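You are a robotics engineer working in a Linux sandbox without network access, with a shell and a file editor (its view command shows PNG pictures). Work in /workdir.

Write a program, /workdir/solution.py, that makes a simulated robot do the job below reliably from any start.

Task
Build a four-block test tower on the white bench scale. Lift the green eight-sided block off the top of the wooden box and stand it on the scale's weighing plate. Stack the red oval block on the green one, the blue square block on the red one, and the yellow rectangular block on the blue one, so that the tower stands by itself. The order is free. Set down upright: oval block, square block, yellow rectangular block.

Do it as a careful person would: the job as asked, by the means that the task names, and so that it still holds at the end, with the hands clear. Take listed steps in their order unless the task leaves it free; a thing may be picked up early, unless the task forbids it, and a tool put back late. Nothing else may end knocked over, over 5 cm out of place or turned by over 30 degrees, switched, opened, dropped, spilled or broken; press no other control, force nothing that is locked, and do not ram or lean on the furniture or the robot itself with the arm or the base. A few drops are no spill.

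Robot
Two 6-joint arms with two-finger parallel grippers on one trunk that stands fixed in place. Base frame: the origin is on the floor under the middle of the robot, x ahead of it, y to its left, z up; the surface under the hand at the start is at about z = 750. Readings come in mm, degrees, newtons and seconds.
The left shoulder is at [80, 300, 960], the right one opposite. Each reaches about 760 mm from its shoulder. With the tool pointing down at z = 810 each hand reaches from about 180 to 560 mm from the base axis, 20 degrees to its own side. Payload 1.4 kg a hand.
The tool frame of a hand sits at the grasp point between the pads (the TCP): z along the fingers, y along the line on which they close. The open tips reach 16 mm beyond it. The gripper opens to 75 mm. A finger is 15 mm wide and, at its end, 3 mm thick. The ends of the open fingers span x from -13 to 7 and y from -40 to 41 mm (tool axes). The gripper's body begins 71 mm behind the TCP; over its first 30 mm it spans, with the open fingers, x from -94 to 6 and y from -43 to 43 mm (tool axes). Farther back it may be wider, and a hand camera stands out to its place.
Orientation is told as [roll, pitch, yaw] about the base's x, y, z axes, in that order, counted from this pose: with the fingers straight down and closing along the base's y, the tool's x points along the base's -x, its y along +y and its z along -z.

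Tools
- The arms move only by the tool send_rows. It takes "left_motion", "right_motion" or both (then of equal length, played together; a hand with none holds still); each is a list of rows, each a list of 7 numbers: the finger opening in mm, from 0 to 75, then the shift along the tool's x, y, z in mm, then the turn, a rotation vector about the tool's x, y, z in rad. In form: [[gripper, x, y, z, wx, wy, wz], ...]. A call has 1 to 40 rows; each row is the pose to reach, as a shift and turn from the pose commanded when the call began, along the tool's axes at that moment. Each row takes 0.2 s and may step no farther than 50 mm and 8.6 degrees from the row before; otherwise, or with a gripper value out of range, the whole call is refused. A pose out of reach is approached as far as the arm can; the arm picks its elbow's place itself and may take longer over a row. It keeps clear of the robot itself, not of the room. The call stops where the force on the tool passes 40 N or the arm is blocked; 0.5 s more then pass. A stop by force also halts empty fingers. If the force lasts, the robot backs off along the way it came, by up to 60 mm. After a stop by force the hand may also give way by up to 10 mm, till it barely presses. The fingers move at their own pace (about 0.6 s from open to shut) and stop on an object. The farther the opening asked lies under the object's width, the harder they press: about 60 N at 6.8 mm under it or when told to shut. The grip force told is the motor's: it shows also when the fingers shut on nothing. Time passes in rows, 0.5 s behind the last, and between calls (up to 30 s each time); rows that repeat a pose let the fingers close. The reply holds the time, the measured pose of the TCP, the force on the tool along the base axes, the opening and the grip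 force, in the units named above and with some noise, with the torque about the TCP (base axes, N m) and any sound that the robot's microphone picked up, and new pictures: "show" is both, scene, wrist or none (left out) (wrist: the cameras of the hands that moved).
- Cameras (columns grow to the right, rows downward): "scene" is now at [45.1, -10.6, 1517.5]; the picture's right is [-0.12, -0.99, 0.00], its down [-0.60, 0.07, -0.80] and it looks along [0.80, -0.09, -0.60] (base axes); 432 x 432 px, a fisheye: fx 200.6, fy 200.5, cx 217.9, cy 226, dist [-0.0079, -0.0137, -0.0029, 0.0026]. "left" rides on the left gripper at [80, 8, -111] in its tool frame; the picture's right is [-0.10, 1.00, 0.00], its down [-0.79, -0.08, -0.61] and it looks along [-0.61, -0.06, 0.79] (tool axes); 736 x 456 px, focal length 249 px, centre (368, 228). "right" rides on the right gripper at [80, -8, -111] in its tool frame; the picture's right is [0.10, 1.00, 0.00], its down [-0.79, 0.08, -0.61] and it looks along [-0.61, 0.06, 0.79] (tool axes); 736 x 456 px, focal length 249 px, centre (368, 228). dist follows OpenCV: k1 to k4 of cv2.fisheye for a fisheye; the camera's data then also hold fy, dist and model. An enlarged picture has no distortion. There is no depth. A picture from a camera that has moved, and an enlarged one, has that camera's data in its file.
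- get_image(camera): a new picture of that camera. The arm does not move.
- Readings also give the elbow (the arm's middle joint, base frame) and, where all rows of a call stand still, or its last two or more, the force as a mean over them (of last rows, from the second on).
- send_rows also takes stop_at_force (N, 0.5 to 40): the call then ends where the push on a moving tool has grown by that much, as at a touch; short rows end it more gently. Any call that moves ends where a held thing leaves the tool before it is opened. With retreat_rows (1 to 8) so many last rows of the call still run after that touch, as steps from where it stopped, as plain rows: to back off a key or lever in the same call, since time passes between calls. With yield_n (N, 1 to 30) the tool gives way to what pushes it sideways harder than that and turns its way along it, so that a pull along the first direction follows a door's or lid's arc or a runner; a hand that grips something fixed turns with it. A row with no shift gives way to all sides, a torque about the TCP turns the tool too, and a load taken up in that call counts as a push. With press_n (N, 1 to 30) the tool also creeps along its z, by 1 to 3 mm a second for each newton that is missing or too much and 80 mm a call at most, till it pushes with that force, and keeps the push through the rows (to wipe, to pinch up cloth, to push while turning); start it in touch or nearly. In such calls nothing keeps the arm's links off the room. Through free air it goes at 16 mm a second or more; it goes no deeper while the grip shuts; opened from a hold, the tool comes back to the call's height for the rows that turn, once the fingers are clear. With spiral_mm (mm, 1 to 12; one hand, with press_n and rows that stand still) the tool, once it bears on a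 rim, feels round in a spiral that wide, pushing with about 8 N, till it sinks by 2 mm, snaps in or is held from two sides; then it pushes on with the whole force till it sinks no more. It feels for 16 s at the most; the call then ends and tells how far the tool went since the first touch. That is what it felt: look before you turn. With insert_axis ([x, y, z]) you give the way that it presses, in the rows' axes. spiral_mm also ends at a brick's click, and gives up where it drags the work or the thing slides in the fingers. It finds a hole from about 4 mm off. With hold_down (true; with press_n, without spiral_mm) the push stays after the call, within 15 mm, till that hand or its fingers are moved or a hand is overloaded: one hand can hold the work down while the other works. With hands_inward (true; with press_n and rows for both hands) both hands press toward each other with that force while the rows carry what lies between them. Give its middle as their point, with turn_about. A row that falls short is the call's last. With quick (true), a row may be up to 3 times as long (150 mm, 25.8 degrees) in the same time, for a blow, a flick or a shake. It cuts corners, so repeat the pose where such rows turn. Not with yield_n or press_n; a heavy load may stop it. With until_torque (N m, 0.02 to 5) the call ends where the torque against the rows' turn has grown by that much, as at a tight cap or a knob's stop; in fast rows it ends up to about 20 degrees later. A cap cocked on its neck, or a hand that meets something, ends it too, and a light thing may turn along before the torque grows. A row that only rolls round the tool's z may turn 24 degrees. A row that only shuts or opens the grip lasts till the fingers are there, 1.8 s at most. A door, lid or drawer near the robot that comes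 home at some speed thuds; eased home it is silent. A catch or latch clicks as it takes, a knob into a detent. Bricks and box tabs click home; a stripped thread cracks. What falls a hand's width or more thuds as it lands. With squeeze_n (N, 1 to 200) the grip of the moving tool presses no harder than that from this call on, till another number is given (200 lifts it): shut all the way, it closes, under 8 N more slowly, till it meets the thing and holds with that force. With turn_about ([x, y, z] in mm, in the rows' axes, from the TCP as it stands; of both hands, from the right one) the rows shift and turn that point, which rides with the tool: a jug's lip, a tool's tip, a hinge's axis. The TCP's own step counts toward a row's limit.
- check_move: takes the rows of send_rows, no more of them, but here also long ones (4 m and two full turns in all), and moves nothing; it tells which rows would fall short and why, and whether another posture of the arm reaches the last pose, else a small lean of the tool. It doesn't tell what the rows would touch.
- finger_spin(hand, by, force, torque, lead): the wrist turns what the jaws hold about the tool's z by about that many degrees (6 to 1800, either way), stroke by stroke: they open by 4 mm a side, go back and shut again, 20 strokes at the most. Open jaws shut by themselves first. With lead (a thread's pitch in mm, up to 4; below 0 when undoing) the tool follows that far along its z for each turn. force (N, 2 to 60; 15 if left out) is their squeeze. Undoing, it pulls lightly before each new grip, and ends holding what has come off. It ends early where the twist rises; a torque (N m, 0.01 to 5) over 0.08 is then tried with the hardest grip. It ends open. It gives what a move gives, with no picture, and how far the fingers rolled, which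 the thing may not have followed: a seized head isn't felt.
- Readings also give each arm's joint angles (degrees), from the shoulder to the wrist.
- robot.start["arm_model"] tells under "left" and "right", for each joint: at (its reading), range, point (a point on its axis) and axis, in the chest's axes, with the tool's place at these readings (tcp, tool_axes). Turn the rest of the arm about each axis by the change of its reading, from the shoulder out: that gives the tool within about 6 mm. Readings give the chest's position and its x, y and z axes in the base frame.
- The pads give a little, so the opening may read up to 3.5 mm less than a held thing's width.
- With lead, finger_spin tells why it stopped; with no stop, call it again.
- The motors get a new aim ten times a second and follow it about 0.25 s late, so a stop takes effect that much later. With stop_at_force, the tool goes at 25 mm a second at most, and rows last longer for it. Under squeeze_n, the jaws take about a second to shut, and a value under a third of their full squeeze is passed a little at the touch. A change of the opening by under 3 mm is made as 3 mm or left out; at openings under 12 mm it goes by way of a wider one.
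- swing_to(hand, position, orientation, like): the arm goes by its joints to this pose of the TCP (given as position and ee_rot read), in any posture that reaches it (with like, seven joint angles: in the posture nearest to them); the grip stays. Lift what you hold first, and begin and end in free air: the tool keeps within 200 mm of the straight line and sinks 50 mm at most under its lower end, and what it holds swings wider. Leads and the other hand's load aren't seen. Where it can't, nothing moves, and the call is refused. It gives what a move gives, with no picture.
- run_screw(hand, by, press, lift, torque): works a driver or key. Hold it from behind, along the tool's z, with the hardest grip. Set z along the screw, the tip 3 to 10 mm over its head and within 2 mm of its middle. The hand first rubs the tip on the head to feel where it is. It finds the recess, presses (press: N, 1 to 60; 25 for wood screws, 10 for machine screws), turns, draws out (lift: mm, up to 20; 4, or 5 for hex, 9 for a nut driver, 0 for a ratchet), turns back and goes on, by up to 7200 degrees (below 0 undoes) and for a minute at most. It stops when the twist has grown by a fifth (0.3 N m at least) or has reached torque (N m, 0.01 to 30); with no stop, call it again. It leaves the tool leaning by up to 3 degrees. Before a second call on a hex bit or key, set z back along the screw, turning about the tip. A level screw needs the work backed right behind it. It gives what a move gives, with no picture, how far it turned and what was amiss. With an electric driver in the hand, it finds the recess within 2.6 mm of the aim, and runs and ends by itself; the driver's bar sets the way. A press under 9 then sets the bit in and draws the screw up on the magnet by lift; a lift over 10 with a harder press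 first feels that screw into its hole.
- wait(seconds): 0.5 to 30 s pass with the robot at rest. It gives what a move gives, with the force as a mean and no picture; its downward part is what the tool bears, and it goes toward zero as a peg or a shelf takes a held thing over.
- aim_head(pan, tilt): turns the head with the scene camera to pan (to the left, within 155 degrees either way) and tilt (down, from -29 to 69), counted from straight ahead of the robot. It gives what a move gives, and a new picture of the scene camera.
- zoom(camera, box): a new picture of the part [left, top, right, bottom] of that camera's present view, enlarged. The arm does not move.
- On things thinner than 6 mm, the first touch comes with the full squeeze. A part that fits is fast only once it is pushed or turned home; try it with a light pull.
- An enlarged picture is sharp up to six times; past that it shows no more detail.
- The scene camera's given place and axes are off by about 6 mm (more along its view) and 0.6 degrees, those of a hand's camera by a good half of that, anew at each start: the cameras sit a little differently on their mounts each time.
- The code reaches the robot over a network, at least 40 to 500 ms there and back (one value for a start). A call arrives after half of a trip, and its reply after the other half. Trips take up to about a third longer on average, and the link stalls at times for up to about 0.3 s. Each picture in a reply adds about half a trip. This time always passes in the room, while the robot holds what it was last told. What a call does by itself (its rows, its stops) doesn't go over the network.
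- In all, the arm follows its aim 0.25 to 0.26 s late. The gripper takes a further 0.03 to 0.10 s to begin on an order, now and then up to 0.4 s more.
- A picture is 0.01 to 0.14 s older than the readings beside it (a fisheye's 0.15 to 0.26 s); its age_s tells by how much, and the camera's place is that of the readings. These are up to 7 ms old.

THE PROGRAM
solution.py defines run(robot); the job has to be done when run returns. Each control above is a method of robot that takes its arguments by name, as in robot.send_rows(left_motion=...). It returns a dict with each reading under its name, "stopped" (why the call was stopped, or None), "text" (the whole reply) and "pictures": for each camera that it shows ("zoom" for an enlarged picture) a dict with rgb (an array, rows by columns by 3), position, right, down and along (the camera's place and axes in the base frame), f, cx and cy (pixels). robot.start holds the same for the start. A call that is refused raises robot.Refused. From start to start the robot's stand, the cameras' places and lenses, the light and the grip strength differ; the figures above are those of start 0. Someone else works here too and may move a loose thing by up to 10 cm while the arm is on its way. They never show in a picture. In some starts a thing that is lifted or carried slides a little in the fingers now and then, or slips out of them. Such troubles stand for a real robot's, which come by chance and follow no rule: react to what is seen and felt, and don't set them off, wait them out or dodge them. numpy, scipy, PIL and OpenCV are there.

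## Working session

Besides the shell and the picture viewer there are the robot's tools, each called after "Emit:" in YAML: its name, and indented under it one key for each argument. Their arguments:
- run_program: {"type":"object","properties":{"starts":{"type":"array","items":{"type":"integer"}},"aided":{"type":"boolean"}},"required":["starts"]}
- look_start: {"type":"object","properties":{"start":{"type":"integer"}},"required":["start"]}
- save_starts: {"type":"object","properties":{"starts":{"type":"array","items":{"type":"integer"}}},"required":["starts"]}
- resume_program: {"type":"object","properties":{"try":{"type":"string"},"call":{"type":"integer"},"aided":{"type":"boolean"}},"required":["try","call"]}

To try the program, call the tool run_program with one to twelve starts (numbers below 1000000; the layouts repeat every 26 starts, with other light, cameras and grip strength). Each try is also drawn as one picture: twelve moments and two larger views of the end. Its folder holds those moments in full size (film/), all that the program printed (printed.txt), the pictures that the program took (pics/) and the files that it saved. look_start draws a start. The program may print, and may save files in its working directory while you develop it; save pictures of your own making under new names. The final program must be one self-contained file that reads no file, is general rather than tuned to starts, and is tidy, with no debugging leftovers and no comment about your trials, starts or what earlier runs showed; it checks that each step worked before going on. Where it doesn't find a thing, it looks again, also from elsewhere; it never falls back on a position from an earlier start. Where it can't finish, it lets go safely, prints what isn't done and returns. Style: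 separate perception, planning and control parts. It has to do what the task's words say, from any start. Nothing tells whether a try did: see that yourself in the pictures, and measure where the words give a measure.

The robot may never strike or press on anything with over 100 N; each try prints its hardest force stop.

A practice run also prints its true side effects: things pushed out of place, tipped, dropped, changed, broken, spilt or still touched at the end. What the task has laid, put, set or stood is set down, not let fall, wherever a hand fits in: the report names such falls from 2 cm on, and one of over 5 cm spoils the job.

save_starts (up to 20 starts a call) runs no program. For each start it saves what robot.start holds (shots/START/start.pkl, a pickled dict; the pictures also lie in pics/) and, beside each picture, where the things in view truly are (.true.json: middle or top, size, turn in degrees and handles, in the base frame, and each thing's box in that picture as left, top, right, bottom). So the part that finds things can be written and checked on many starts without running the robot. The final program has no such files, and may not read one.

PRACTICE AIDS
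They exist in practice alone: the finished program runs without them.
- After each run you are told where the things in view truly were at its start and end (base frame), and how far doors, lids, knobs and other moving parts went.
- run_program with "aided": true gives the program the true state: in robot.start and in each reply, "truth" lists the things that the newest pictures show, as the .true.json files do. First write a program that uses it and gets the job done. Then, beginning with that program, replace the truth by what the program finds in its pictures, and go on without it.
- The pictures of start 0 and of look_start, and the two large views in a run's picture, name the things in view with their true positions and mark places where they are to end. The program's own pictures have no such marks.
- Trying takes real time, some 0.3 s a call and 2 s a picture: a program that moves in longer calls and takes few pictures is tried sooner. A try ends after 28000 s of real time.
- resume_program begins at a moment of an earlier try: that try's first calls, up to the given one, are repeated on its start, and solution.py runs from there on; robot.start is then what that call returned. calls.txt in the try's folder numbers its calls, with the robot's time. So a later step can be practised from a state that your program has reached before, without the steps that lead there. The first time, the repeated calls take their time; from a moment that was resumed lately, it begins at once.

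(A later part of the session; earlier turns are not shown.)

```bash
cd /workdir; cat src/b_perception.py
```

```text
# ======================================================================
# Perception
# ======================================================================

CONVINCING = 0.55
BEYOND_DOUBT = 0.8
MAP_BORDER = 90
FINGERTIP_MARKS = np.array([[5.1, -39.2, 15.6], [5.1, 39.8, 15.6]])


def colour_score(rgb, colour):
    """How well each pixel has the colour, from 0 to 1. Wood may have any colour."""
    r, g, b = np.moveaxis(rgb, -1, 0)
    top = rgb.max(axis=-1) + 20.0
    if colour == "red":
        score = ((r - g) - 1.2 * np.abs(g - b)) / top / 0.45
    elif colour == "green":
        score = np.minimum((g - r) / 0.35, (g - b) / 0.12) / top
    elif colour == "blue":
        score = np.minimum((b - r) / 0.35, (b - g) / 0.2) / top
    elif colour == "yellow":
        lit = np.minimum((2 * g - r - b) / 0.45, (r - 0.85 * g) / 0.1) / top
        shaded = np.minimum(((r - b) / top - 0.7) / 0.2, (g - 0.42 * r) / top / 0.1)
        score = np.maximum(lit, shaded)
    elif colour == "white":
        score = np.minimum(1.3 - 3.5 * (top - 20 - rgb.min(axis=-1)) / top, (top - 90) / 50)
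    else:
        score = np.ones_like(r)
    return np.clip(score, 0, 1).astype(np.float32)


def sample(image, pixels):
    """The image read between its pixels; pixels has the shape (m, n, 2)."""
    return cv2.remap(image, pixels.astype(np.float32), None, cv2.INTER_LINEAR,
                     borderMode=cv2.BORDER_REPLICATE)


def camera_of(picture):
    axes = np.array([picture["right"], picture["down"], picture["along"]], float).T
    return Pose(np.array(picture["position"], float), Rotation.from_matrix(axes).as_matrix())


class View:
    """A picture with the pose of its camera."""

    def __init__(self, picture, camera):
        self.rgb = cv2.GaussianBlur(np.asarray(picture["rgb"], np.float32), (0, 0), 0.9)
        self.camera = camera
        self.focal = np.array([picture["f"], picture.get("fy", picture["f"])], float)
        self.centre = np.array([picture["cx"], picture["cy"]], float) - 0.5
        self.fisheye = picture["dist"] if picture.get("model") == "fisheye" else None
        self.size = np.array(self.rgb.shape[1::-1])
        self._scores, self._maps = {}, {}

    def score(self, colour):
        if colour not in self._scores:
            self._scores[colour] = colour_score(self.rgb, colour)
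        return self._scores[colour]

    def coarse_maps(self, colour, grain):
        """Shrunken maps of the edge strength in eight directions, and last of the colour."""
        def shrink(image):
            return cv2.resize(image, None, fx=1 / grain, fy=1 / grain, interpolation=cv2.INTER_AREA)
        if (colour, grain) not in self._maps:
            rgb = shrink(self.rgb)
            level = 8 * (rgb.max(axis=-1, keepdims=True) + 40)
            dx, dy = (cv2.Sobel(rgb, cv2.CV_32F, *order) / level for order in ((1, 0), (0, 1)))
            whole = np.sqrt((dx ** 2 + dy ** 2).sum(axis=-1))
            parts = [np.linalg.norm(dx * np.cos(angle) + dy * np.sin(angle), axis=-1)
                     for angle in np.float32(circle(8) / 2)]
            maps = [cv2.GaussianBlur((part / (whole + 1e-4)) ** 4 * whole / (whole + 0.04), (0, 0), 0.8)
                    for part in parts] + [shrink(self.score(colour))]
            self._maps[colour, grain] = np.array([np.pad(layer, MAP_BORDER) for layer in maps])
        return self._maps[colour, grain]

    def project(self, points):
        local = self.camera.local(points)
        flat = local[..., :2] / np.maximum(local[..., 2:], 1.0)
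        if self.fisheye is not None:
            radius = np.maximum(np.linalg.norm(flat, axis=-1, keepdims=True), 1e-9)
            angle = np.arctan(radius)
            bend = 1 + sum(k * angle ** (2 * n + 2) for n, k in enumerate(self.fisheye))
            flat = flat * angle * bend / radius
        return flat * self.focal + self.centre

    def at_depth(self, pixel, depth):
        return self.camera.place(np.r_[(pixel - self.centre) / self.focal, 1.0] * depth)

    def at_height(self, point, z):
        """The point moved along its line of sight to a height."""
        sight = unit(point - self.camera.p)
        return self.camera.p + sight * (z - self.camera.p[2]) / min(sight[2], -0.05)

    def holds(self, pixels, border=4):
        return ((pixels > border) & (pixels < self.size - 1 - border)).all(axis=-1)

    def pixels_per_mm(self, points):
        return self.focal[0] / np.maximum(self.camera.local(points)[..., 2], 1.0)


class Eye:
    """One of the robot's cameras where it is now; blinds are the solids that hang in its view."""

    def __init__(self, robot, name, any_picture, camera, blinds=()):
        self.robot, self.name, self.blinds = robot, name, list(blinds)
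        self.frame = View(any_picture, camera)

    def wide(self):
        return View(self.robot.get_image(camera=self.name)["pictures"][self.name], self.frame.camera)

    def close_up(self, point, radius):
        """An enlarged picture that shows at least this radius around the point."""
        size = self.frame.size
        half = np.clip(radius * self.frame.pixels_per_mm(point) / size[1], 1 / 12, 0.45) * size
        middle = np.clip(self.frame.project(point), half, size - half)
        box = [int(round(edge)) for edge in np.r_[middle - half, middle + half]]
        return View(self.robot.zoom(camera=self.name, box=box)["pictures"]["zoom"], self.frame.camera)


def calibrated_mount(picture, hand):
    """A hand camera's pose in the tool's frame, corrected by where it sees the open fingertips."""
    view = View(picture, hand.inverse() @ camera_of(picture))
    rows, gaps = [], []
    for mark in FINGERTIP_MARKS:
        pixel = view.project(mark)
        left, top = pixel.astype(int) - 22
        patch = view.rgb[top:top + 44, left:left + 44].max(axis=-1)
        dark = patch < np.percentile(patch, [5, 80]) @ [0.6, 0.4]
        count, labels, stats, _ = cv2.connectedComponentsWithStats(dark.astype(np.uint8))
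        if count < 2:
            return view.camera
        ys, xs = np.nonzero(labels == 1 + stats[1:, cv2.CC_STAT_AREA].argmax())
        gaps.append([left + xs[ys < ys.min() + 2].mean(), top + ys.min()] - pixel)
        rows.append((pixel - view.project(mark + np.eye(3))).T)
    rows, gaps = np.concatenate(rows), np.concatenate(gaps)
    shift = np.linalg.solve(rows.T @ rows + 0.2 * np.eye(3), rows.T @ gaps)
    plausible = np.abs(rows @ shift - gaps).max() < 3 and np.linalg.norm(shift) < 9
    return view.camera.shifted(shift) if plausible else view.camera


# ----------------------------------------------------------------------
# Fitting a thing's edges to a picture
# ----------------------------------------------------------------------

@dataclass
class Edges:
    """The unhidden edge samples of a thing in a view, and their share of all that face it."""
    points: np.ndarray
    pixels: np.ndarray
    normals: np.ndarray
    plainness: np.ndarray
    painted: np.ndarray
    outline: np.ndarray
    share: float


@dataclass
class Sighting:
    """A thing's pose, and how well the picture's edges and colour bear it out, from 0 to 1."""
    pose: Pose
    quality: float
    tint: float = 0.0

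    @property
    def merit(self):
        return self.quality + 0.5 * self.tint

    def convinces(self):
        return self.quality > CONVINCING and self.tint > 0.15


def firmness(shifts, turns_degrees, axes=np.eye(3)):
    """The stiffness that holds a fit near its guess, from the doubts along and about some axes."""
    both = np.kron(np.eye(2), axes)
    return both @ np.diag(np.r_[shifts, np.radians(turns_degrees)] ** -2.0) @ both.T


def trace_edges(view, kind, pose, screens):
    """Screens are the (solid, pose) pairs that may hide a part of the thing."""
    eye = view.camera.p
    points, ways, sides, plainness, painted, outline = kind.shape.seen_edges(pose.local(eye))
    points = pose.place(points)
    pixels = view.project(points)
    normals = unit(view.project(points + 0.1 * ways @ pose.R.T) - pixels)[:, ::-1] * [1, -1]
    outward = view.project(points + 0.1 * sides @ pose.R.T) - pixels
    normals *= np.where((normals * outward).sum(axis=1, keepdims=True) < 0, -1, 1)
    keep = view.holds(pixels) & (view.camera.local(points)[:, 2] > 15)
    lifted = points + 3.0 * unit(eye - points)
    for solid, where in screens:
        keep &= ~solid.hides(where.local(eye), where.local(lifted), 0.8)
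    parts = (points, pixels, normals, plainness, painted, outline)
    return Edges(*(part[keep] for part in parts), float(keep.mean()))


def find_edges(view, edges, colour, reach):
    """For each sample: how far along its normal (pixels) an edge lies, and how clear that is."""
    offsets = np.arange(-np.ceil(reach) - 2, np.ceil(reach) + 2.5)
    across = edges.normals[:, None, :]
    spots = [edges.pixels[:, None, :] + offsets[:, None] * across + slide * across[..., ::-1] * [1, -1]
             for slide in (-2.0, 0.0, 2.0)]
    rgb, own = (np.mean([sample(image, spot) for spot in spots], axis=0)
                for image in (view.rgb, view.score(colour)))
    contrast = np.linalg.norm(rgb[:, 2:] - rgb[:, :-2], axis=-1) / (rgb[:, 1:-1].max(axis=-1) + 40)
    strength = np.maximum(contrast + 0.25 * (own[:, :-2] - own[:, 2:]) * edges.painted[:, None], 0)
    inner, offsets = strength[:, 1:-1], offsets[2:-2]
    peaks = (inner >= strength[:, :-2]) & (inner > strength[:, 2:])
    merit = np.sqrt(inner) * peaks * np.exp(-0.5 * (offsets / reach) ** 2)
    rows, best = np.arange(len(merit)), merit.argmax(axis=1)
    left, top, right = (strength[rows, best + k] for k in range(3))
    fraction = np.clip(0.5 * (right - left) / np.maximum(2 * top - left - right, 1e-6), -0.5, 0.5)
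    return offsets[best] + fraction, np.clip(top / 0.08 - 0.2, 0, 1) * (merit.max(axis=1) > 0)


def fit(view, kind, pose, guess, stiffness, screens):
    """Moves a thing from the pose onto the picture's edges, held lightly to the guess."""
    for reach in kind.bulk * np.array([3.0, 2.5, 2.0, 1.2, 0.8, 0.6]):
        edges = trace_edges(view, kind, pose, screens)
        if edges.share < 0.1:
            return Sighting(pose, 0.0)
        zoom = view.pixels_per_mm(edges.points)
        pixels = np.clip(reach * np.median(zoom), 2.0, 25.0)
        gaps, clarity = find_edges(view, edges, kind.colour, pixels)
        flat = (edges.pixels - view.centre) / view.focal
        pull = np.c_[edges.normals, -(edges.normals * flat).sum(axis=1)] * zoom[:, None] @ view.camera.R.T
        slopes = np.c_[pull, np.cross(edges.points - pose.p, pull)]
        weights = clarity * np.clip(edges.plainness, 0.2, 1) / ((0.7 * zoom) ** 2 + 1.2 ** 2)
        step = np.zeros(6)
        for _ in range(5):
            weighted = slopes.T * (weights / (1 + ((gaps - slopes @ step) / (0.35 * pixels)) ** 2))
            step = np.linalg.solve(weighted @ slopes + stiffness,
                                   weighted @ gaps - stiffness @ pose.beyond(guess))
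        pose = pose.nudged(step)
    found = clarity / (1 + (gaps / np.maximum(1.2, 0.6 * kind.bulk * zoom)) ** 4)
    support = np.average(found, weights=edges.plainness)
    inside = edges.pixels - 3 * kind.bulk * zoom[:, None] * edges.normals
    tint = np.average(sample(view.score(kind.colour), inside[None])[0],
                      weights=edges.plainness * edges.painted + 1e-6)
    return Sighting(pose, float(support * min(1, edges.share / 0.25)), float(tint))


def match_outline(view, kind, pose, reach, sizes, screens):
    """Slides a thing's picture over the view, within reach (mm) and at several sizes.

    Gives the two best matches that lie apart, the better one first.
    """
    edges = trace_edges(view, kind, pose, screens)
    if edges.share < 0.1:
        return [Sighting(pose, -1.0)]
    zoom, middle = view.pixels_per_mm(pose.p), view.project(pose.p)
    grain = max(1.0, round(1.6 * zoom * kind.bulk) / 2)
    span = int(np.clip(reach * zoom / grain, 1, 70))
    maps = view.coarse_maps(kind.colour, grain)
    thin = slice(None, None, max(1, len(edges.points) // 90))
    pixels, normals = edges.pixels[thin], edges.normals[thin]
    painted, rim = edges.painted[thin], (edges.painted & edges.outline)[thin]
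    ways = np.round(np.arctan2(normals[:, 1], normals[:, 0]) / np.pi * 8).astype(int) % 8

    def mean_patch(layers, spots):
        corners = np.clip(np.round(spots).astype(int) + MAP_BORDER - span, 0,
                          np.array(maps.shape[:0:-1]) - 2 * span - 1)
        return sum(maps[layer, y:y + 2 * span + 1, x:x + 2 * span + 1]
                   for layer, (x, y) in zip(layers, corners)) / max(1, len(spots))

    def scores(size):
        spots = (middle + (pixels - middle) * size + 0.5) / grain - 0.5
        inside = mean_patch(itertools.repeat(-1), (spots - 3 * normals)[painted])
        outside = mean_patch(itertools.repeat(-1), (spots + 3 * normals)[rim])
        return mean_patch(ways, spots) + 0.7 * (inside - outside)

    totals, matches = np.array([scores(size) for size in sizes]), []
    for _ in range(2):
        k, y, x = np.unravel_index(totals.argmax(), totals.shape)
        place = view.at_depth(middle + (np.array([x, y]) - span) * grain, view.focal[0] / zoom / sizes[k])
        matches.append(Sighting(Pose(place, pose.R), float(totals[k, y, x])))
        totals[:, max(0, y - 5):y + 6, max(0, x - 5):x + 6] = -1
    return matches


def best_of(sightings):
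    return max(sightings, key=lambda sighting: sighting.merit, default=Sighting(None, 0.0))


def search(view, kind, guesses, reach, stiffness, screens=(), sizes=(1.0,)):
    """The best sighting of a thing within reach of any of the guessed poses."""
    matches = [(match_outline(view, kind, guess, reach, sizes, screens), guess) for guess in guesses]
    matches.sort(key=lambda pair: -pair[0][0].quality)
    starts = [(match.pose, guess) for found, guess in matches[:3] for match in found]
    starts += [(guess, guess) for guess in guesses[:1]]
    return best_of(fit(view, kind, start, guess, stiffness, screens) for start, guess in starts)


# ----------------------------------------------------------------------
# Surveying the bench
# ----------------------------------------------------------------------

SURVEY_FIRMNESS = firmness([60, 60, 8], [2, 2, 20])


def all_yaws(kind, attitude):
    period = 2 * np.pi / (kind.folds if attitude[2, 2] > 0.5 else 2)
    return turn_about(UP, np.arange(0, period - DEG, 15 * DEG)) @ attitude


def put_to_rest(view, kind, pose, floor):
    """The seen pose, moved along the line of sight until it rests on the floor."""
    R = kind.settled(pose.R)
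    return Pose(view.at_height(pose.p, floor + kind.shape.extent(-R[2])), R)


def screens_over(things, floor):
    return [(kind.shape, pose) for kind, pose in things if kind.top_z(pose) > floor + 5]


def find_furnishing(view, kind, last_seen, screens):
    """The pose of the scale or the box: near where it was last seen, or anywhere on the bench."""
    floor = PLATE_Z - 2 * kind.shape.half[2] if kind is SCALE else TABLE_Z
    seen = search(view, kind, [last_seen] if last_seen else [], 20, SURVEY_FIRMNESS, screens)
    if seen.quality < 1.2 * CONVINCING:
        guesses = [kind.resting((x, y), floor, R) for x in range(400, 900, 100) for y in range(-600, 700, 100)
                   for R in all_yaws(kind, np.eye(3))]
        guesses = [guess for guess in guesses if view.holds(view.project(guess.p), 50)]
        seen = best_of([seen, search(view, kind, guesses, 55, SURVEY_FIRMNESS, screens)])
    if not seen.convinces():
        return None
    pose = put_to_rest(view, kind, seen.pose, floor)
    return pose if pose.R[0, 0] > 0 else Pose(pose.p, turn_about(UP, np.pi) @ pose.R)


def colour_peaks(view, kind):
    """Points whose lines of sight meet a block-sized patch of the block's colour, clearest first."""
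    middle = view.at_height(view.at_depth(view.size / 2, 100), TABLE_Z)
    size = 30 * view.pixels_per_mm(middle)
    score = view.score(kind.colour)
    merit = cv2.GaussianBlur(score, (0, 0), 0.3 * size) - cv2.GaussianBlur(score, (0, 0), 1.2 * size)
    peaks = (merit >= cv2.dilate(merit, np.ones((int(2 * size) | 1,) * 2))) & (merit > 0.06)
    pixels = np.argwhere(peaks)[np.argsort(-merit[peaks])[:4], ::-1]
    return [view.at_depth(pixel, 100) for pixel in pixels]


def find_tower(eye, overview, scene):
    """The poses of the blocks that stand on the scale one on another in their order."""
    for height in range(len(BLOCKS), 0, -1):
        for peak in colour_peaks(overview, BLOCKS[height - 1])[:2]:
            place = overview.at_height(peak, PLATE_Z + (height - 0.5) * BLOCK_HEIGHT)
            if height == 1 or not SCALE.covers(scene.scale, place):
                continue
            view, found = eye.close_up(place - UP * height * BLOCK_HEIGHT / 2, 130), {}
            for level, kind in reversed(list(enumerate(BLOCKS[:height]))):
                floor = PLATE_Z + level * BLOCK_HEIGHT
                guesses = [kind.resting(place, floor, R) for R in all_yaws(kind, np.eye(3))]
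                seen = search(view, kind, guesses, 15, SURVEY_FIRMNESS,
                              eye.blinds + screens_over(found.items(), floor))
                if not seen.convinces():
                    break
                found[kind] = put_to_rest(view, kind, seen.pose, floor)
                place = found[kind].p
            else:
                return found
    return {}


def find_block(eye, overview, kind, scene, last_seen):
    """The pose of a block that stands or lies on the table or on any known thing.

    Where two ways to rest look alike, it is taken to rest as it was last seen, else upright.
    """
    things = scene.things(without=kind)
    for peak in colour_peaks(overview, kind):
        floors = [other.top_z(pose) for other, pose in things
                  if other.covers(pose, overview.at_height(peak, other.top_z(pose) + 17))]
        on_table = overview.at_height(peak, TABLE_Z + 17)
        if not any(other.covers(pose, on_table) for other, pose in things):
            floors.append(TABLE_Z)
        view, sightings = eye.close_up(on_table, 90), []
        for floor in floors:
            for attitude in kind.attitudes():
                place = view.at_height(peak, floor + kind.shape.extent(-attitude[2]))
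                guesses = [Pose(place, R) for R in all_yaws(kind, attitude)]
                seen = search(view, kind, guesses, 20, SURVEY_FIRMNESS,
                              eye.blinds + screens_over(things, floor))
                if seen.convinces():
                    pose = put_to_rest(view, kind, seen.pose, floor)
                    unmoved = last_seen is not None and np.linalg.norm(pose.p - last_seen.p) < 25
                    usual = is_upright(pose) == (is_upright(last_seen) if unmoved else True)
                    sightings.append(Sighting(pose, seen.quality + 0.1 * usual))
        if sightings:
            return right_way_up(best_of(sightings).pose, last_seen)
    return None


def right_way_up(pose, last_seen):
    """A lying block's top is the same end as before, or else the end toward the robot."""
    top = 2 * UP - 0.1 * AHEAD + (last_seen.R[:, 2] if last_seen else 0)
    return pose if pose.R[:, 2] @ top > 0 else Pose(pose.p, pose.R @ UPSIDE_DOWN)


def map_bare_table(view, scene):
    """Rows of x, y and the bare room around that spot, handiest first; and the table's front edge."""
    cell = 5
    x, y = np.meshgrid(np.arange(200, 700, cell), np.arange(-400, 400, cell), indexing="ij")
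    points = np.dstack([x, y, np.full(x.shape, TABLE_Z)])
    pixels = view.project(points)
    rgb = sample(view.rgb, pixels)
    light = rgb[..., 0] > 0.45 * np.median(rgb[..., 0])
    front_edge = np.median(x[light.argmax(axis=0), 0])
    roughness = np.linalg.norm(np.gradient(rgb, axis=(0, 1)), axis=(0, 3)) / (rgb.max(axis=-1) + 40)
    bare = view.holds(pixels) & light & (roughness < 0.13)
    for kind, pose in scene.things():
        hidden = kind.shape.hides(pose.local(view.camera.p), pose.local(points.reshape(-1, 3)), 3.0)
        bare &= ~hidden.reshape(bare.shape)
    room = cell * cv2.distanceTransform(np.pad(bare, 1).astype(np.uint8), cv2.DIST_L2, 5)[1:-1, 1:-1]
    spots = np.dstack([x, y, room])[::4, ::5].reshape(-1, 3)
    spots = spots[spots[:, 2] >= 45]
    return spots[np.argsort(np.hypot(spots[:, 0], 0.7 * spots[:, 1]) - 2 * np.minimum(spots[:, 2], 70))], front_edge


def survey(eye, overview, scene, last, held):
    """Adds to the scene what is still missing from it and can be seen by this eye."""
    screens = eye.blinds + screens_over(last.blocks.items(), PLATE_Z)
    scene.box = scene.box or find_furnishing(overview, BOX, last.box, screens) or last.box
    scene.scale = scene.scale or find_furnishing(overview, SCALE, last.scale, screens) or last.scale
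    if scene.box is None or scene.scale is None:
        return
    if len(scene.tower()) < 2:
        scene.blocks.update(find_tower(eye, overview, scene))
    for kind in BLOCKS:
        if kind is not held and kind not in scene.blocks:
            pose = find_block(eye, overview, kind, scene, last.blocks.get(kind))
            if pose is not None:
                scene.blocks[kind] = pose
    if scene.bare_spots is None:
        scene.bare_spots, scene.front_edge = map_bare_table(overview, scene)


# ----------------------------------------------------------------------
# Close looks from a hand
# ----------------------------------------------------------------------

def sight_resting(view, kind, expected, screens, first):
    """Where a hand's camera sees a resting thing.

    The first look allows for more error. The odder the height, the clearer the sighting must be.
    """
    if first:
        turns = [0.0] if kind is SCALE else np.array([0, -15, 15, -30, 30]) * DEG
        guesses = [Pose(expected.p, turn_about(UP, angle) @ expected.R) for angle in turns]
        seen = search(view, kind, guesses, 35, firmness([30, 30, 25], [3, 3, 15]), screens,
                      sizes=np.linspace(0.85, 1.15, 7))
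    else:
        seen = search(view, kind, [expected], 9, firmness([3, 3, 3], [1, 1, 3]), screens,
                      sizes=(0.97, 1.0, 1.03))
    if seen.quality < CONVINCING + max(0, abs(seen.pose.p[2] - expected.p[2]) - 10) / 80:
        raise Mishap(f"the {kind.name} is not where it was expected")
    return likelier_attitude(view, kind, kind.nearest_twin(seen.pose, expected), screens)


def likelier_attitude(view, kind, pose, screens):
    """A block about as long as it is tall looks much the same tipped over; only a close look tells."""
    if abs(kind.shape.half[0] - kind.shape.half[2]) > 1.5:
        return pose
    same, tipped = (fit(view, kind, guess, guess, firmness([8, 8, 8], [3, 3, 5]), screens)
                    for guess in (pose, pose @ Pose(R=turn_about(LEFT, np.pi / 2))))
    return tipped.pose if tipped.quality > max(BEYOND_DOUBT, same.quality + 0.08) else pose


def sight_held(view, kind, hand, expected, screens):
    """The pose of a held block in the tool's frame, or None; it may have slid or swivelled."""
    def sight_within(swivels, reach, doubt):
        guesses = [hand @ Pose(expected.p, turn_about(LEFT, angle * DEG) @ expected.R) for angle in swivels]
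        return search(view, kind, guesses, reach, firmness([doubt, 2, doubt], [1, doubt, 1.5], hand.R),
                      screens, sizes=1 + np.linspace(-1, 1, 7) * reach / 150)

    seen = sight_within([0], 6, 3)
    if seen.quality < BEYOND_DOUBT:
        shifted = sight_within([0, -15, 15, -30, 30, -45, 45], 28, 12)
        seen = shifted if shifted.merit > seen.merit + 0.08 else seen
    return hand.inverse() @ seen.pose if seen.quality > CONVINCING else None
```

```bash
cd /workdir; cat src/z_dev.py src/zz_faults.py ed.py t13.py st.py; ls runs | tail -30
```

```text
# ---- development tail ----
import pickle as _pk, traceback as _tb
np.set_printoptions(suppress=True, precision=1, linewidth=200)
_L = []; _SEARCHES = []; _CROPS = []; _CALLS = []; _ST = {'t': 0.0, 'truth': {}}
_NM = {'octagon block': GREEN, 'oval block': RED, 'square block': BLUE, 'rectangle block': YELLOW, 'bench scale': SCALE, 'shape sorter box': BOX}
def _log(*a): _L.append('%3d %5.1f ' % (len(_CALLS), _ST['t']) + ' '.join(str(x) for x in a))
def _d(v): return np.asarray(v) / [1, 1, 1, DEG, DEG, DEG]
def _strip(r):
    return {**r, 'pictures': {k: {a: b for a, b in p.items() if a != 'rgb'} for k, p in (r.get('pictures') or {}).items()}}
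class _Rec:
    def __init__(s, robot): s.r = robot; s.start = robot.start; s.Refused = robot.Refused
    def __getattr__(s, name):
        def call(**kw):
            r = getattr(s.r, name)(**kw)
            _CALLS.append((name, kw, _strip(r))); _ST['t'] = r.get('clock', _ST['t'])
            for t in r.get('truth') or []:
                if t['name'] in _NM: _ST['truth'][_NM[t['name']]] = t
            if r.get('stopped'): _log('STOPPED', r['stopped'], r['text'][:300])
            if 'leant' in r.get('text', ''): _log('PRINT LEANT', [l for l in r['text'].split('\n') if 'leant' in l])
            if 'sound' in r.get('text', '') or 'heard' in r.get('text', ''): _log('SOUND', [l for l in r['text'].split('\n') if 'sound' in l or 'heard' in l])
            return r
        return call
def _tr(kind):
    t = _ST['truth'].get(kind)
    return '' if t is None else 'TRUE %s y%s t%s' % (t['centre'], t['yaw'], t['tilt'])
def _crop(view, kind, pose, screens, label):
    im = view.rgb.astype(np.uint8)[:, :, ::-1].copy()
    if pose is not None:
        e = trace_edges(view, kind, pose, screens); u = view.project(pose.p)
        r = int(np.clip(1.9 * kind.shape.half.max() * view.pixels_per_mm(pose.p), 30, 400)); k = 110 / r
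        im = cv2.warpAffine(im, np.array([[k, 0, 110 - k * u[0]], [0, k, 110 - k * u[1]]]), (220, 220))
        for p, o in zip((e.pixels - u) * k + 110, e.painted):
            cv2.circle(im, (int(round(p[0])), int(round(p[1]))), 0, (255, 0, 255) if o else (255, 255, 0), -1)
    else: im = cv2.resize(im, (220, 220))
    cv2.putText(im, label, (2, 12), 0, 0.42, (0, 0, 0), 3); cv2.putText(im, label, (2, 12), 0, 0.42, (255, 255, 255), 1)
    _CROPS.append((label, im))
_vinit = View.__init__
def _vinit1(self, picture, camera): _vinit(self, picture, camera); self.tag = len(_CALLS)
View.__init__ = _vinit1
_search = search
def search(view, kind, guesses, reach, stiffness, screens=(), sizes=(1.0,)):
    r = _search(view, kind, guesses, reach, stiffness, screens, sizes)
    who = __import__('sys')._getframe(1).f_code.co_name.replace('sight_within', 'sight_held')
    _t = lambda P: None if P is None else (P.p, P.R)
    if who.startswith('sight') or len(guesses) < 40: _SEARCHES.append(dict(who=who, call=len(_CALLS), pic=view.tag, camera=_t(view.camera), kind=kind.colour, guesses=[_t(g) for g in guesses], reach=reach, stiffness=stiffness, sizes=sizes,
        screens=[(s.corners, _t(w)) for s, w in screens], result=(_t(r.pose), r.quality, r.tint), truth={k.colour: dict(v) for k, v in _ST['truth'].items()}))
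    if who.startswith('sight'):
        _log('  ', who, kind.colour, 'q %.2f t %.2f' % (r.quality, r.tint), 'd', _d(r.pose.beyond(guesses[0])))
    elif guesses: _ST.setdefault('q', []).append('%s%s%.0f/%.0f' % (kind.colour[:2], '^' if who == 'find_tower' else '', 100 * r.quality, 100 * r.tint))
    if who.startswith('sight') or who == 'find_tower': _crop(view, kind, r.pose, screens, '%d %s %.2f' % (len(_CALLS), who[5:], r.quality))
    return r
_move0 = Arm._move
def _move(self, goal, pace):
    _move0(self, goal, pace)
    want = self.chain.forward(goal)[0]
    _log('  move', self.side[0], pace, self.pose.p.round(), 'off', _d(self.reading.beyond(want)), 'w', self.width, 'F', _CALLS[-1][2].get(self.side + '_ft_force'), _tr(self.load) if self.load else '')
Arm._move = _move
_plan = plan_move
def _desc(h): return '%s hd %.0f lean %.0f' % (h.p.round(), np.degrees(np.arctan2(-h.R[0, 1], h.R[1, 1])), np.degrees(np.arctan2(-h.R[2, 0], -h.R[2, 2])))
def plan_move(arms, scene, *a):
    m = _plan(arms, scene, *a)
    _log('PLAN', m.kind.colour, m.arm.side, 'tower' if m.on_tower else 'relay', '%.1f' % m.cost, _desc(scene.blocks[m.kind] @ m.grip) if m.kind in scene.blocks else 'held', '->', _desc(m.target @ m.grip), 'err', _d(m.arm.error))
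    return m
_survey = survey
def survey(eye, overview, scene, last, held):
    _ST['q'] = []
    _survey(eye, overview, scene, last, held)
    _log('SURVEY', eye.name, ' '.join(_ST['q']))
    _log('   seen', '; '.join('%s %s%s' % (k.colour, p.p.round(1), '' if is_upright(p) else ' lying') for k, p in scene.things()), 'tower', len(scene.tower()) if scene.scale else None)
    if _ST['truth']: _log('   true', '; '.join(k.colour + _tr(k)[4:] for k in _ST['truth']))
_open = Arm.open
def _open1(self, opening):
    kind = self.load
    if kind: _log('RELEASE', kind.colour, (self.pose @ self.held).p, 'tilt %.1f' % np.degrees(np.arccos(min(1, abs((self.pose @ self.held).R[2, 2])))), _tr(kind), 'play', self.play.ravel() / DEG)
    _open(self, opening)
    if kind: _log('   after', self.pose.p)
Arm.open = _open1
_grasp = Arm.grasp
def _grasp1(self, kind, held):
    try: _grasp(self, kind, held)
    finally: _log('GRASP', kind.colour, 'w', self.width, 'N', _CALLS[-1][2].get(self.side + '_gripper_force'), 'held', held.p, 'err', _d(self.error))
Arm.grasp = _grasp1
_print = print
def print(*a, **k):
    if 'file' in k: return _print(*a, **k)
    _log('PRINT', *a); _print(*a, **k)
_run = run
def run(robot):
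    try: _run(_Rec(robot))
    except Exception:
        _log('CRASH', _tb.format_exc()); _print(_tb.format_exc()[-600:])
    finally:
        open('log.txt', 'w').write('\n'.join(_L) + '\n')
        _pk.dump((_strip(robot.start), _CALLS), open('calls.pkl', 'wb')); _pk.dump(_SEARCHES, open('searches.pkl', 'wb'))
        if _CROPS:
            n = 10; M = np.zeros((-(-len(_CROPS) // n) * 220, n * 220, 3), np.uint8)
            for k, (_, im) in enumerate(_CROPS): M[k // n * 220:k // n * 220 + 220, k % n * 220:k % n * 220 + 220] = im
            cv2.imwrite('fits.jpg', M, [1, 92])

# ---- development: fault injection ----
_FAULTS = __FAULTS__
_F = {}
def _rng():
    return _F['rng']
_binit = Builder.__init__
def _binit1(self, robot):
    _binit(self, robot)
    _F['rng'] = np.random.default_rng(int(abs(np.sum(robot.start['pictures']['scene']['position'])) * 1000))
    _F['b'] = self; _F['grasps'] = 0; _F['plans'] = 0; _F['legs'] = 0
    _F['todo'] = {(name, int(_rng().integers(1, 8))) for name in _FAULTS}
    _log('FAULTS', _F['todo'])
Builder.__init__ = _binit1
def _due(name, n):
    if (name, n) in _F['todo']:
        _F['todo'].remove((name, n)); return True
_grasp2 = Arm.grasp
def _grasp3(self, kind, held):
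    _grasp2(self, kind, held); _F['grasps'] += 1; _F['legs'] = 0
Arm.grasp = _grasp3
def _drop(arm):
    _log('PRINT FAULT drop', arm.load.colour, (arm.pose @ arm.held).p.round())
    r = arm.robot.send_rows(**{arm.side + '_motion': [[75, 0, 0, 0, 0, 0, 0]] * 4 + [[0, 0, 0, 0, 0, 0, 0]] * 6})
    arm.command = None
    arm._take_readings(r)
_move2 = Arm._move
def _move3(self, goal, pace):
    _move2(self, goal, pace)
    if self.load:
        _F['legs'] += 1
        if _F['legs'] == 1 and _due('lift', _F['grasps']): _drop(self)
        if _F['legs'] == 2 and _due('carry', _F['grasps']): _drop(self)
        if _F['legs'] >= 3 and pace == SLOW and _due('late', _F['grasps']): _drop(self)
        if _F['legs'] >= 2 and _rng().random() < 0.4 and _due('slide', _F['grasps']):
            up = self.pose.R[2] * _rng().uniform(3, 10); a = _rng().uniform(-15, 15)
            self.held = Pose(self.held.p + up * [1, 0, 1], turn_about(LEFT, a * DEG) @ self.held.R)
            _log('PRINT FAULT slide', self.load.colour, up, '%.0f' % a)
Arm._move = _move3
_plan2 = plan_move
def plan_move(arms, scene, *a):
    _F['plans'] += 1
    kind = BLOCKS[len(scene.tower())]
    if kind in scene.blocks and _due('moved', _F['plans']):
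        for _ in range(200):
            p = scene.blocks[kind]; w = _rng().uniform(0, 6.28); s = np.array([np.cos(w), np.sin(w), 0]) * _rng().uniform(15, 100)
            q = Pose(p.p + s, turn_about(UP, _rng().uniform(-.6, .6)) @ p.R)
            if (BOX.covers(scene.box, q.p, -20) if p.p[2] > 880 else q.p[0] > scene.front_edge + 30 and distances(q.p, scene.things(without=kind))[1:].min() > 45):
                scene.blocks[kind] = q; _log('PRINT FAULT moved', kind.colour, s); break
    return _plan2(arms, scene, *a)
def sub(p,a,b):
    s=open(p).read(); assert s.count(a)==1,(p,a,s.count(a)); open(p,'w').write(s.replace(a,b))
g='/workdir/src/a_geometry.py'; b='/workdir/src/b_perception.py'; c='/workdir/src/c_planning.py'; d='/workdir/src/d_control.py'; e='/workdir/src/e_task.py'; z='/workdir/src/z_dev.py'
from rp import *
ims=[]
for d,calls in eval(sys.argv[1]):
    for r in records([d]):
        if r['call'] in calls and (len(sys.argv)<3 or r['who'][6:9] in sys.argv[2]) and not (r['who']=='sight_held' and r['reach']>10):
            s=S.search(*args(r)); ims.append(crop(r,s.pose,'%s %d %s %.2f'%(d[9:],r['call'],r['who'][6:],s.quality),400))
sheet(ims,'o.png',4)
import sys,re,glob,numpy as np
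for d in sorted(sum([glob.glob(a) for a in sys.argv[1:]],[])):
    out=[]
    for l in open(d+'/log.txt'):
        m=re.search(r'^\s*(\d+).*(sight_\w+) (\w+) q ([\d.]+) t ([\d.]+) d \[(.*)\]',l)
        if m:
            v=np.array(m[6].split(),float); q=float(m[4])
            big = (np.linalg.norm(v[:3])>5.5 or np.linalg.norm(v[3:])>5) if m[2]=='sight_held' else (np.linalg.norm(v[:3])>28 or abs(v[5])>14)
            if q<0.66 or big: out.append('%s %s %s q%.2f %s'%(m[1],m[2][6:9],m[3][:2],q,v.round().astype(int).tolist() if big else ''))
        elif re.search('PRINT|STOPPED|SOUND|CRASH',l) and 'tower stands' not in l: out.append(l.strip()[:110])
    print(d[5:], ' | '.join(out))
009_start102
009_start103
009_start104
009_start105
009_start106
009_start107
009_start108
010_start200
010_start201
010_start202
010_start203
010_start204
011_start210
011_start211
011_start212
011_start213
011_start214
011_start215
012_start216
012_start217
012_start218
012_start219
013_start211
013_start212
013_start214
013_start220
013_start221
013_start222
013_start223
013_start224
```

```bash
cd /workdir; cat rp.py; grep -n -v "^.\{10\}   sight" runs/013_start214/log.txt | grep -E "PRINT|PLAN|GRASP|RELEASE|seen|STOP" | cut -c1-220
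```

```text
"""offline replay of recorded searches"""
import sys,glob,pickle,json,re,numpy as np,cv2,types
from PIL import Image
def load_mod(files=None):
    src=''.join(open(f).read() for f in sorted(glob.glob('/workdir/src/[a-y]_*.py')))
    m=types.ModuleType('sol'); sys.modules['sol']=m; exec(compile(src,'sol','exec'),m.__dict__); return m
S=load_mod()
K={k.colour:k for k in (*S.BLOCKS,S.SCALE,S.BOX)}
np.set_printoptions(suppress=True,precision=1,linewidth=200)
def records(pats,who='sight'):
    for d in sorted(sum([glob.glob(a) for a in pats],[])):
        start,calls=pickle.load(open(d+'/calls.pkl','rb'))
        files=sorted([f for f in glob.glob(d+'/pics/*.png') if '/000_' not in f],key=lambda f:int(f.split('/')[-1].split('_')[0])); ids=[k+1 for k,c in enumerate(calls) for _ in c[2]['pictures']]
        assert len(files)==len(ids),(len(files),len(ids)); files=dict(zip(ids,files))
        for r in pickle.load(open(d+'/searches.pkl','rb')):
            if r['who'].startswith(who):
                r['dir']=d; r['file']=files[r['pic']]; r['meta']=list(calls[r['pic']-1][2]['pictures'].values())[0]; yield r
_c={}
def view(r):
    key=(r['dir'],r['pic'])
    if key not in _c:
        _c.clear()
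        f=r['file']
        _c[key]=S.View({**r['meta'],'rgb':np.array(Image.open(f).convert('RGB'))},S.Pose(*r['camera']))
    return _c[key]
def args(r):
    return (view(r),K[r['kind']],[S.Pose(*g) for g in r['guesses']],r['reach'],r['stiffness'],[(S.Solid(c),S.Pose(*w)) for c,w in r['screens']],r['sizes'])
def crop(r,pose,label,size=300):
    v,kind,_,_,_,scr,_=args(r); im=v.rgb.astype(np.uint8)[:,:,::-1].copy()
    e=S.trace_edges(v,kind,pose,scr); u=v.project(pose.p); h=size//2
    rad=int(np.clip(1.7*kind.shape.half.max()*v.pixels_per_mm(pose.p),30,400)); k=h/rad
    im=cv2.warpAffine(im,np.array([[k,0,h-k*u[0]],[0,k,h-k*u[1]]]),(size,size))
    for p,o in zip((e.pixels-u)*k+h,e.painted): cv2.circle(im,(int(round(p[0])),int(round(p[1]))),1,(255,0,255) if o else (255,255,0),-1)
    cv2.putText(im,label,(2,12),0,0.42,(0,0,0),3); cv2.putText(im,label,(2,12),0,0.42,(255,255,255),1); return im
def sheet(ims,name,n=5):
    s=ims[0].shape[0]; M=np.zeros((-(-len(ims)//n)*s,n*s,3),np.uint8)
    for k,im in enumerate(ims): M[k//n*s:k//n*s+s,k%n*s:k%n*s+s]=im
    cv2.imwrite(name,M)
5: 10   7.9    seen white [ 525.5 -242.3  765.5]; wood [575.1  -1.1 821.5]; green [549.3 -45.6 913. ]; red [505.8 157.1 770. ]; blue [384.7 -83.  764. ] lying; yellow [405.1 106.4 770. ] tower 0
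6: 10   7.9 PLAN green right tower 0.3 [546. -48. 919.] hd 45 lean 35 -> [ 539. -242.  794.] hd -0 lean 35 err [0. 0. 0. 0. 0. 0.]
20: 25  33.0 GRASP green w 32.8 N 41.9 held [-0.1 -0.   7. ] err [ 3.9  4.  -7.6 -3.9  2.3  0. ]
30: 35  47.5 RELEASE green [ 547.4 -241.5  791.6] tilt 1.1  play [0.2 0.6 0.3 0.2 0.4 0.2 0.1 1.  0.5 0.4 0.4 0.2]
35: 44  56.0    seen white [ 525.4 -242.2  765.5]; wood [575.   -1.1 821.5]; green [ 547.5 -243.1  788. ]; red [505.7 157.1 770. ]; blue [384.6 -83.  764. ] lying; yellow [404.9 106.4 770. ] tower 1
36: 44  56.0 PLAN red left relay 3.2 [503. 157. 776.] hd 5 lean 25 -> [397.   0. 776.] hd -0 lean 25 err [0. 0. 0. 0. 0. 0.]
53: 62  85.0 GRASP red w 29.6 N 41.4 held [ 1.5 -0.4  6.6] err [ 4.8  0.8  6.8  1.5 -5.6  0. ]
64: 73 101.6 RELEASE red [400.8  -0.3 772.2] tilt 0.1  play [0.1 0.5 0.3 0.2 0.3 0.3 0.2 0.9 0.3 0.5 0.2 0.3]
69: 82 112.3    seen white [ 525.4 -242.2  765.5]; wood [575.   -1.1 821.5]; green [ 547.5 -243.1  788. ]; red [397.1  -8.4 770. ]; blue [384.6 -83.  764. ] lying; yellow [405.  106.4 770. ] tower 1
70: 82 112.3 PLAN red right tower 0.3 [394.  -8. 776.] hd -2 lean 25 -> [ 545. -243.  834.] hd -0 lean 25 err [ 3.1  8.3 -6.4 -2.5  2.8  0.1]
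79: 92 130.2 GRASP red w 29.6 N 41.9 held [-0.8  1.3  7.9] err [ 4.3  0.6 -2.8 -3.6  1.  -0. ]
82: 94 134.5 PRINT FAULT drop red [398.  -9. 896.]
84: 95 139.6 PRINT the red oval block has slipped from the fingers
87:103 147.3    seen white [ 525.4 -242.2  765.5]; wood [575.   -1.1 821.5]; green [ 547.5 -243.1  788. ]; red [395.7  -9.5 770. ]; blue [384.6 -83.  764. ] lying; yellow [404.9 106.4 770. ] tower 1
88:103 147.3 PLAN red right tower 0.5 [393.  -9. 776.] hd -2 lean 25 -> [ 545. -244.  834.] hd 15 lean 25 err [ 4.3  0.6 -2.8 -3.6  1.  -0. ]
95:111 163.6 GRASP red w 29.6 N 41.8 held [1.4 0.1 6.9] err [ 4.6 -0.3 -2.8 -3.7  1.  -0. ]
103:117 174.6 PRINT FAULT drop red [ 548. -242.  863.]
104:118 179.3 PRINT the red oval block has slipped from the fingers
107:127 185.4    seen white [ 525.4 -242.2  765.5]; wood [575.   -1.1 821.5]; green [ 547.2 -242.9  788. ]; red [ 529.5 -186.2  783.5] lying; blue [384.6 -83.  764. ] lying; yellow [404.9 106.4 770. ] tower 1
108:127 185.4 PLAN red right relay 16.7 [ 530. -188.  792.] hd 109 lean 15 -> [382.  -2. 774.] hd 139 lean 15 err [ 2.8  6.2 -3.9 -3.2  2.3  0. ]
117:137 207.7 GRASP red w 43.7 N 41.9 held [-1.3 -1.9  9.8] err [ 7.4  3.5  0.2 -4.1  5.2  0.1]
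126:144 218.7 PRINT the right hand has no room at the red oval block
131:152 231.7    seen white [ 525.4 -242.2  765.5]; wood [574.9  -1.1 821.5]; green [ 547.2 -242.9  788. ]; blue [384.6 -83.  764. ] lying; yellow [404.9 106.4 770. ] tower 1
132:152 231.7 PRINT there is no free way to move the red oval block
134:157 236.7    seen white [ 525.4 -242.2  765.5]; wood [574.9  -1.1 821.5]; green [ 547.2 -242.9  788. ]; blue [384.6 -83.  764. ] lying; yellow [404.9 106.4 770. ] tower 1
135:157 236.7 PRINT there is no free way to move the red oval block
137:162 241.5    seen white [ 525.4 -242.3  765.5]; wood [575.   -1.1 821.5]; green [ 547.2 -242.9  788. ]; blue [384.6 -83.  764. ] lying; yellow [404.9 106.4 770. ] tower 1
138:162 241.5 PRINT there is no free way to move the red oval block
139:162 241.5 PRINT there is no free way to move the red oval block
140:162 241.5 PRINT there is no free way to move the red oval block
141:162 241.5 PRINT there is no free way to move the red oval block
142:162 241.5 PRINT Not done: red oval block, blue square block, yellow rectangular block not stacked.
```

```bash
cd /workdir; grep -E "PRINT|PLAN|GRASP|RELEASE|seen|STOP" runs/013_start221/log.txt | cut -c1-220
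```

```text
 10   8.5    seen white [ 527.4 -141.1  765.5]; wood [575.1 102.6 821.5]; green [550.9  57.5 913. ]; red [503.5 260.7 770. ]; blue [385.1  17.5 764. ] lying; yellow [403.1 208.6 770. ] tower 0
 10   8.5 PLAN green right tower 0.8 [547.  54. 918.] hd 46 lean 45 -> [ 540. -141.  793.] hd -0 lean 45 err [0. 0. 0. 0. 0. 0.]
 21  32.7 GRASP green w 32.8 N 40.8 held [-1.8  2.3  7.4] err [ 8.9 10.6 -1.9 -3.5 -1.2 -0. ]
 32  50.0 RELEASE green [ 548.3 -140.   788.8] tilt 0.8  play [0.2 0.6 0.3 0.3 0.5 0.4 0.3 0.8 0.4 0.6 0.5 0.3]
 42  61.8    seen white [ 527.5 -141.2  765.5]; wood [575.2 102.6 821.5]; green [ 551.  -142.8  788. ]; red [503.7 260.7 770. ]; blue [385.2  17.5 764. ] lying; yellow [403.3 208.6 770. ] tower 1
 42  61.8 PLAN red left relay 3.7 [501. 260. 776.] hd 5 lean 25 -> [397.  99. 776.] hd 15 lean 25 err [0. 0. 0. 0. 0. 0.]
 54  86.0 GRASP red w 29.9 N 40.3 held [-1.4  0.1  8.2] err [ 2.8  9.6 -1.2  1.   0.2  0. ]
 66 105.8 RELEASE red [399.2 100.4 770.6] tilt 0.1  play [0.2 0.7 0.3 0.2 0.5 0.3 0.2 1.  0.3 0.3 0.2 0.2]
 75 115.7    seen white [ 527.5 -141.1  765.5]; wood [575.4 102.7 821.5]; green [ 551.  -142.8  788. ]; red [401.3 102.6 770. ]; blue [385.1  17.5 764. ] lying; yellow [403.2 208.6 770. ] tower 1
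 75 115.7 PLAN red right tower 0.7 [398. 102. 776.] hd 16 lean 25 -> [ 548. -144.  834.] hd 15 lean 25 err [ 6.9  9.6  1.4 -3.  -1.  -0. ]
 83 135.7 GRASP red w 29.9 N 40.0 held [-1.   1.4  8.1] err [ 7.   7.9 -2.8 -2.7 -2.7 -0.1]
 88 146.0 PRINT FAULT drop red [ 549. -145.  860.]
 89 151.0 PRINT the red oval block has slipped from the fingers
 98 158.3    seen white [ 527.5 -141.1  765.5]; wood [575.3 102.6 821.5]; green [ 554.5 -143.   788. ]; red [553.7 -80.7 783.5] lying; blue [385.1  17.5 764. ] lying; yellow [403.2 208.6 770. ] tower 1
 98 158.3 PLAN red right relay 13.4 [554. -88. 792.] hd 94 lean 40 -> [ 398. -293.  774.] hd -71 lean 40 err [10.  10.7 -1.1 -3.5 -1.4 -0. ]
105 178.9 PRINT the red oval block is not where it was expected
115 192.1    seen white [ 527.5 -141.1  765.5]; wood [575.4 102.6 821.5]; green [ 554.5 -142.9  788. ]; red [553.7 -80.7 783.5] lying; blue [385.1  17.5 764. ] lying; yellow [403.2 208.6 770. ] tower 1
115 192.1 PLAN red right relay 14.5 [554. -88. 792.] hd 94 lean 40 -> [ 398. -318.  774.] hd -71 lean 40 err [ 9.3 10.3 -3.8 -2.9 -2.2 -0. ]
122 212.3 PRINT the red oval block is not where it was expected
132 225.8    seen white [ 527.5 -141.1  765.5]; wood [575.4 102.6 821.5]; green [ 554.5 -142.9  788. ]; red [553.7 -80.7 783.5] lying; blue [385.1  17.5 764. ] lying; yellow [403.2 208.7 770. ] tower 1
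132 225.8 PLAN red right relay 14.9 [554. -87. 792.] hd 94 lean 35 -> [ 398. -294.  774.] hd -71 lean 35 err [0. 0. 0. 0. 0. 0.]
147 256.2 PRINT the red oval block is not where it was expected
157 269.3    seen white [ 527.5 -141.1  765.5]; wood [575.3 102.6 821.5]; green [ 554.5 -142.9  788. ]; red [553.6 -80.7 783.5] lying; blue [385.1  17.5 764. ] lying; yellow [403.2 208.7 770. ] tower 1
157 269.3 PLAN red right relay 14.1 [554. -87. 792.] hd 94 lean 35 -> [ 420. -319.  774.] hd -86 lean 35 err [10.5  9.8 -2.1 -2.9 -1.1 -0. ]
165 290.4 PRINT the red oval block is not where it was expected
175 303.5    seen white [ 527.5 -141.1  765.5]; wood [575.3 102.6 821.5]; green [ 554.4 -142.9  788. ]; red [553.7 -80.7 783.5] lying; blue [385.1  17.5 764. ] lying; yellow [403.2 208.6 770. ] tower 1
175 303.5 PLAN red right relay 13.7 [554. -88. 792.] hd 94 lean 40 -> [ 397. -306.  774.] hd 64 lean 40 err [10.2  9.1 -1.9 -3.3 -1.8 -0. ]
182 323.3 PRINT the red oval block is not where it was expected
184 333.2 PRINT Not done: red oval block, blue square block, yellow rectangular block not stacked.
```

```bash
cd /workdir; sed -n '/PLAN red right relay 13.4/,/PRINT the red oval block is not where/p' runs/013_start221/log.txt | cut -c1-200 | head -20; python t13.py "(('runs/013_start221',range(99,106)),('runs/013_start221',range(134,148)))" res
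```

```text
 98 158.3 PLAN red right relay 13.4 [554. -88. 792.] hd 94 lean 40 -> [ 398. -293.  774.] hd -71 lean 40 err [10.  10.7 -1.1 -3.5 -1.4 -0. ]
100 173.4   move r 36.0 [ 557. -130.  859.] off [ 0.3 -0.4  2.6 -0.2  0.  -0.3] w 74.9 F [-0.8, 0.0, 1.5] 
101 173.4    sight_resting red q 0.82 t 0.67 d [ 0.5  0.8  0.3 -0.1  0.7 -1.5]
102 176.4   move r 14.0 [ 556. -108.  817.] off [ 1.2  0.2  0.3  0.  -0.2 -0.2] w 74.9 F [-9.0, -0.9, 1.9] 
103 176.4    sight_resting red q 0.56 t 0.26 d [-0.7 -0.8  2.  -0.5  0.1  0.1]
104 178.9   move r 14.0 [554. -87. 794.] off [-0.3  0.3  1.8  0.2 -0.1 -0. ] w 74.9 F [1.3, -0.1, 2.3] 
105 178.9    sight_resting red q 0.34 t 0.21 d [ 1.  -1.3 -5.5  0.2 -0.1 -1.8]
105 178.9 PRINT the red oval block is not where it was expected
```

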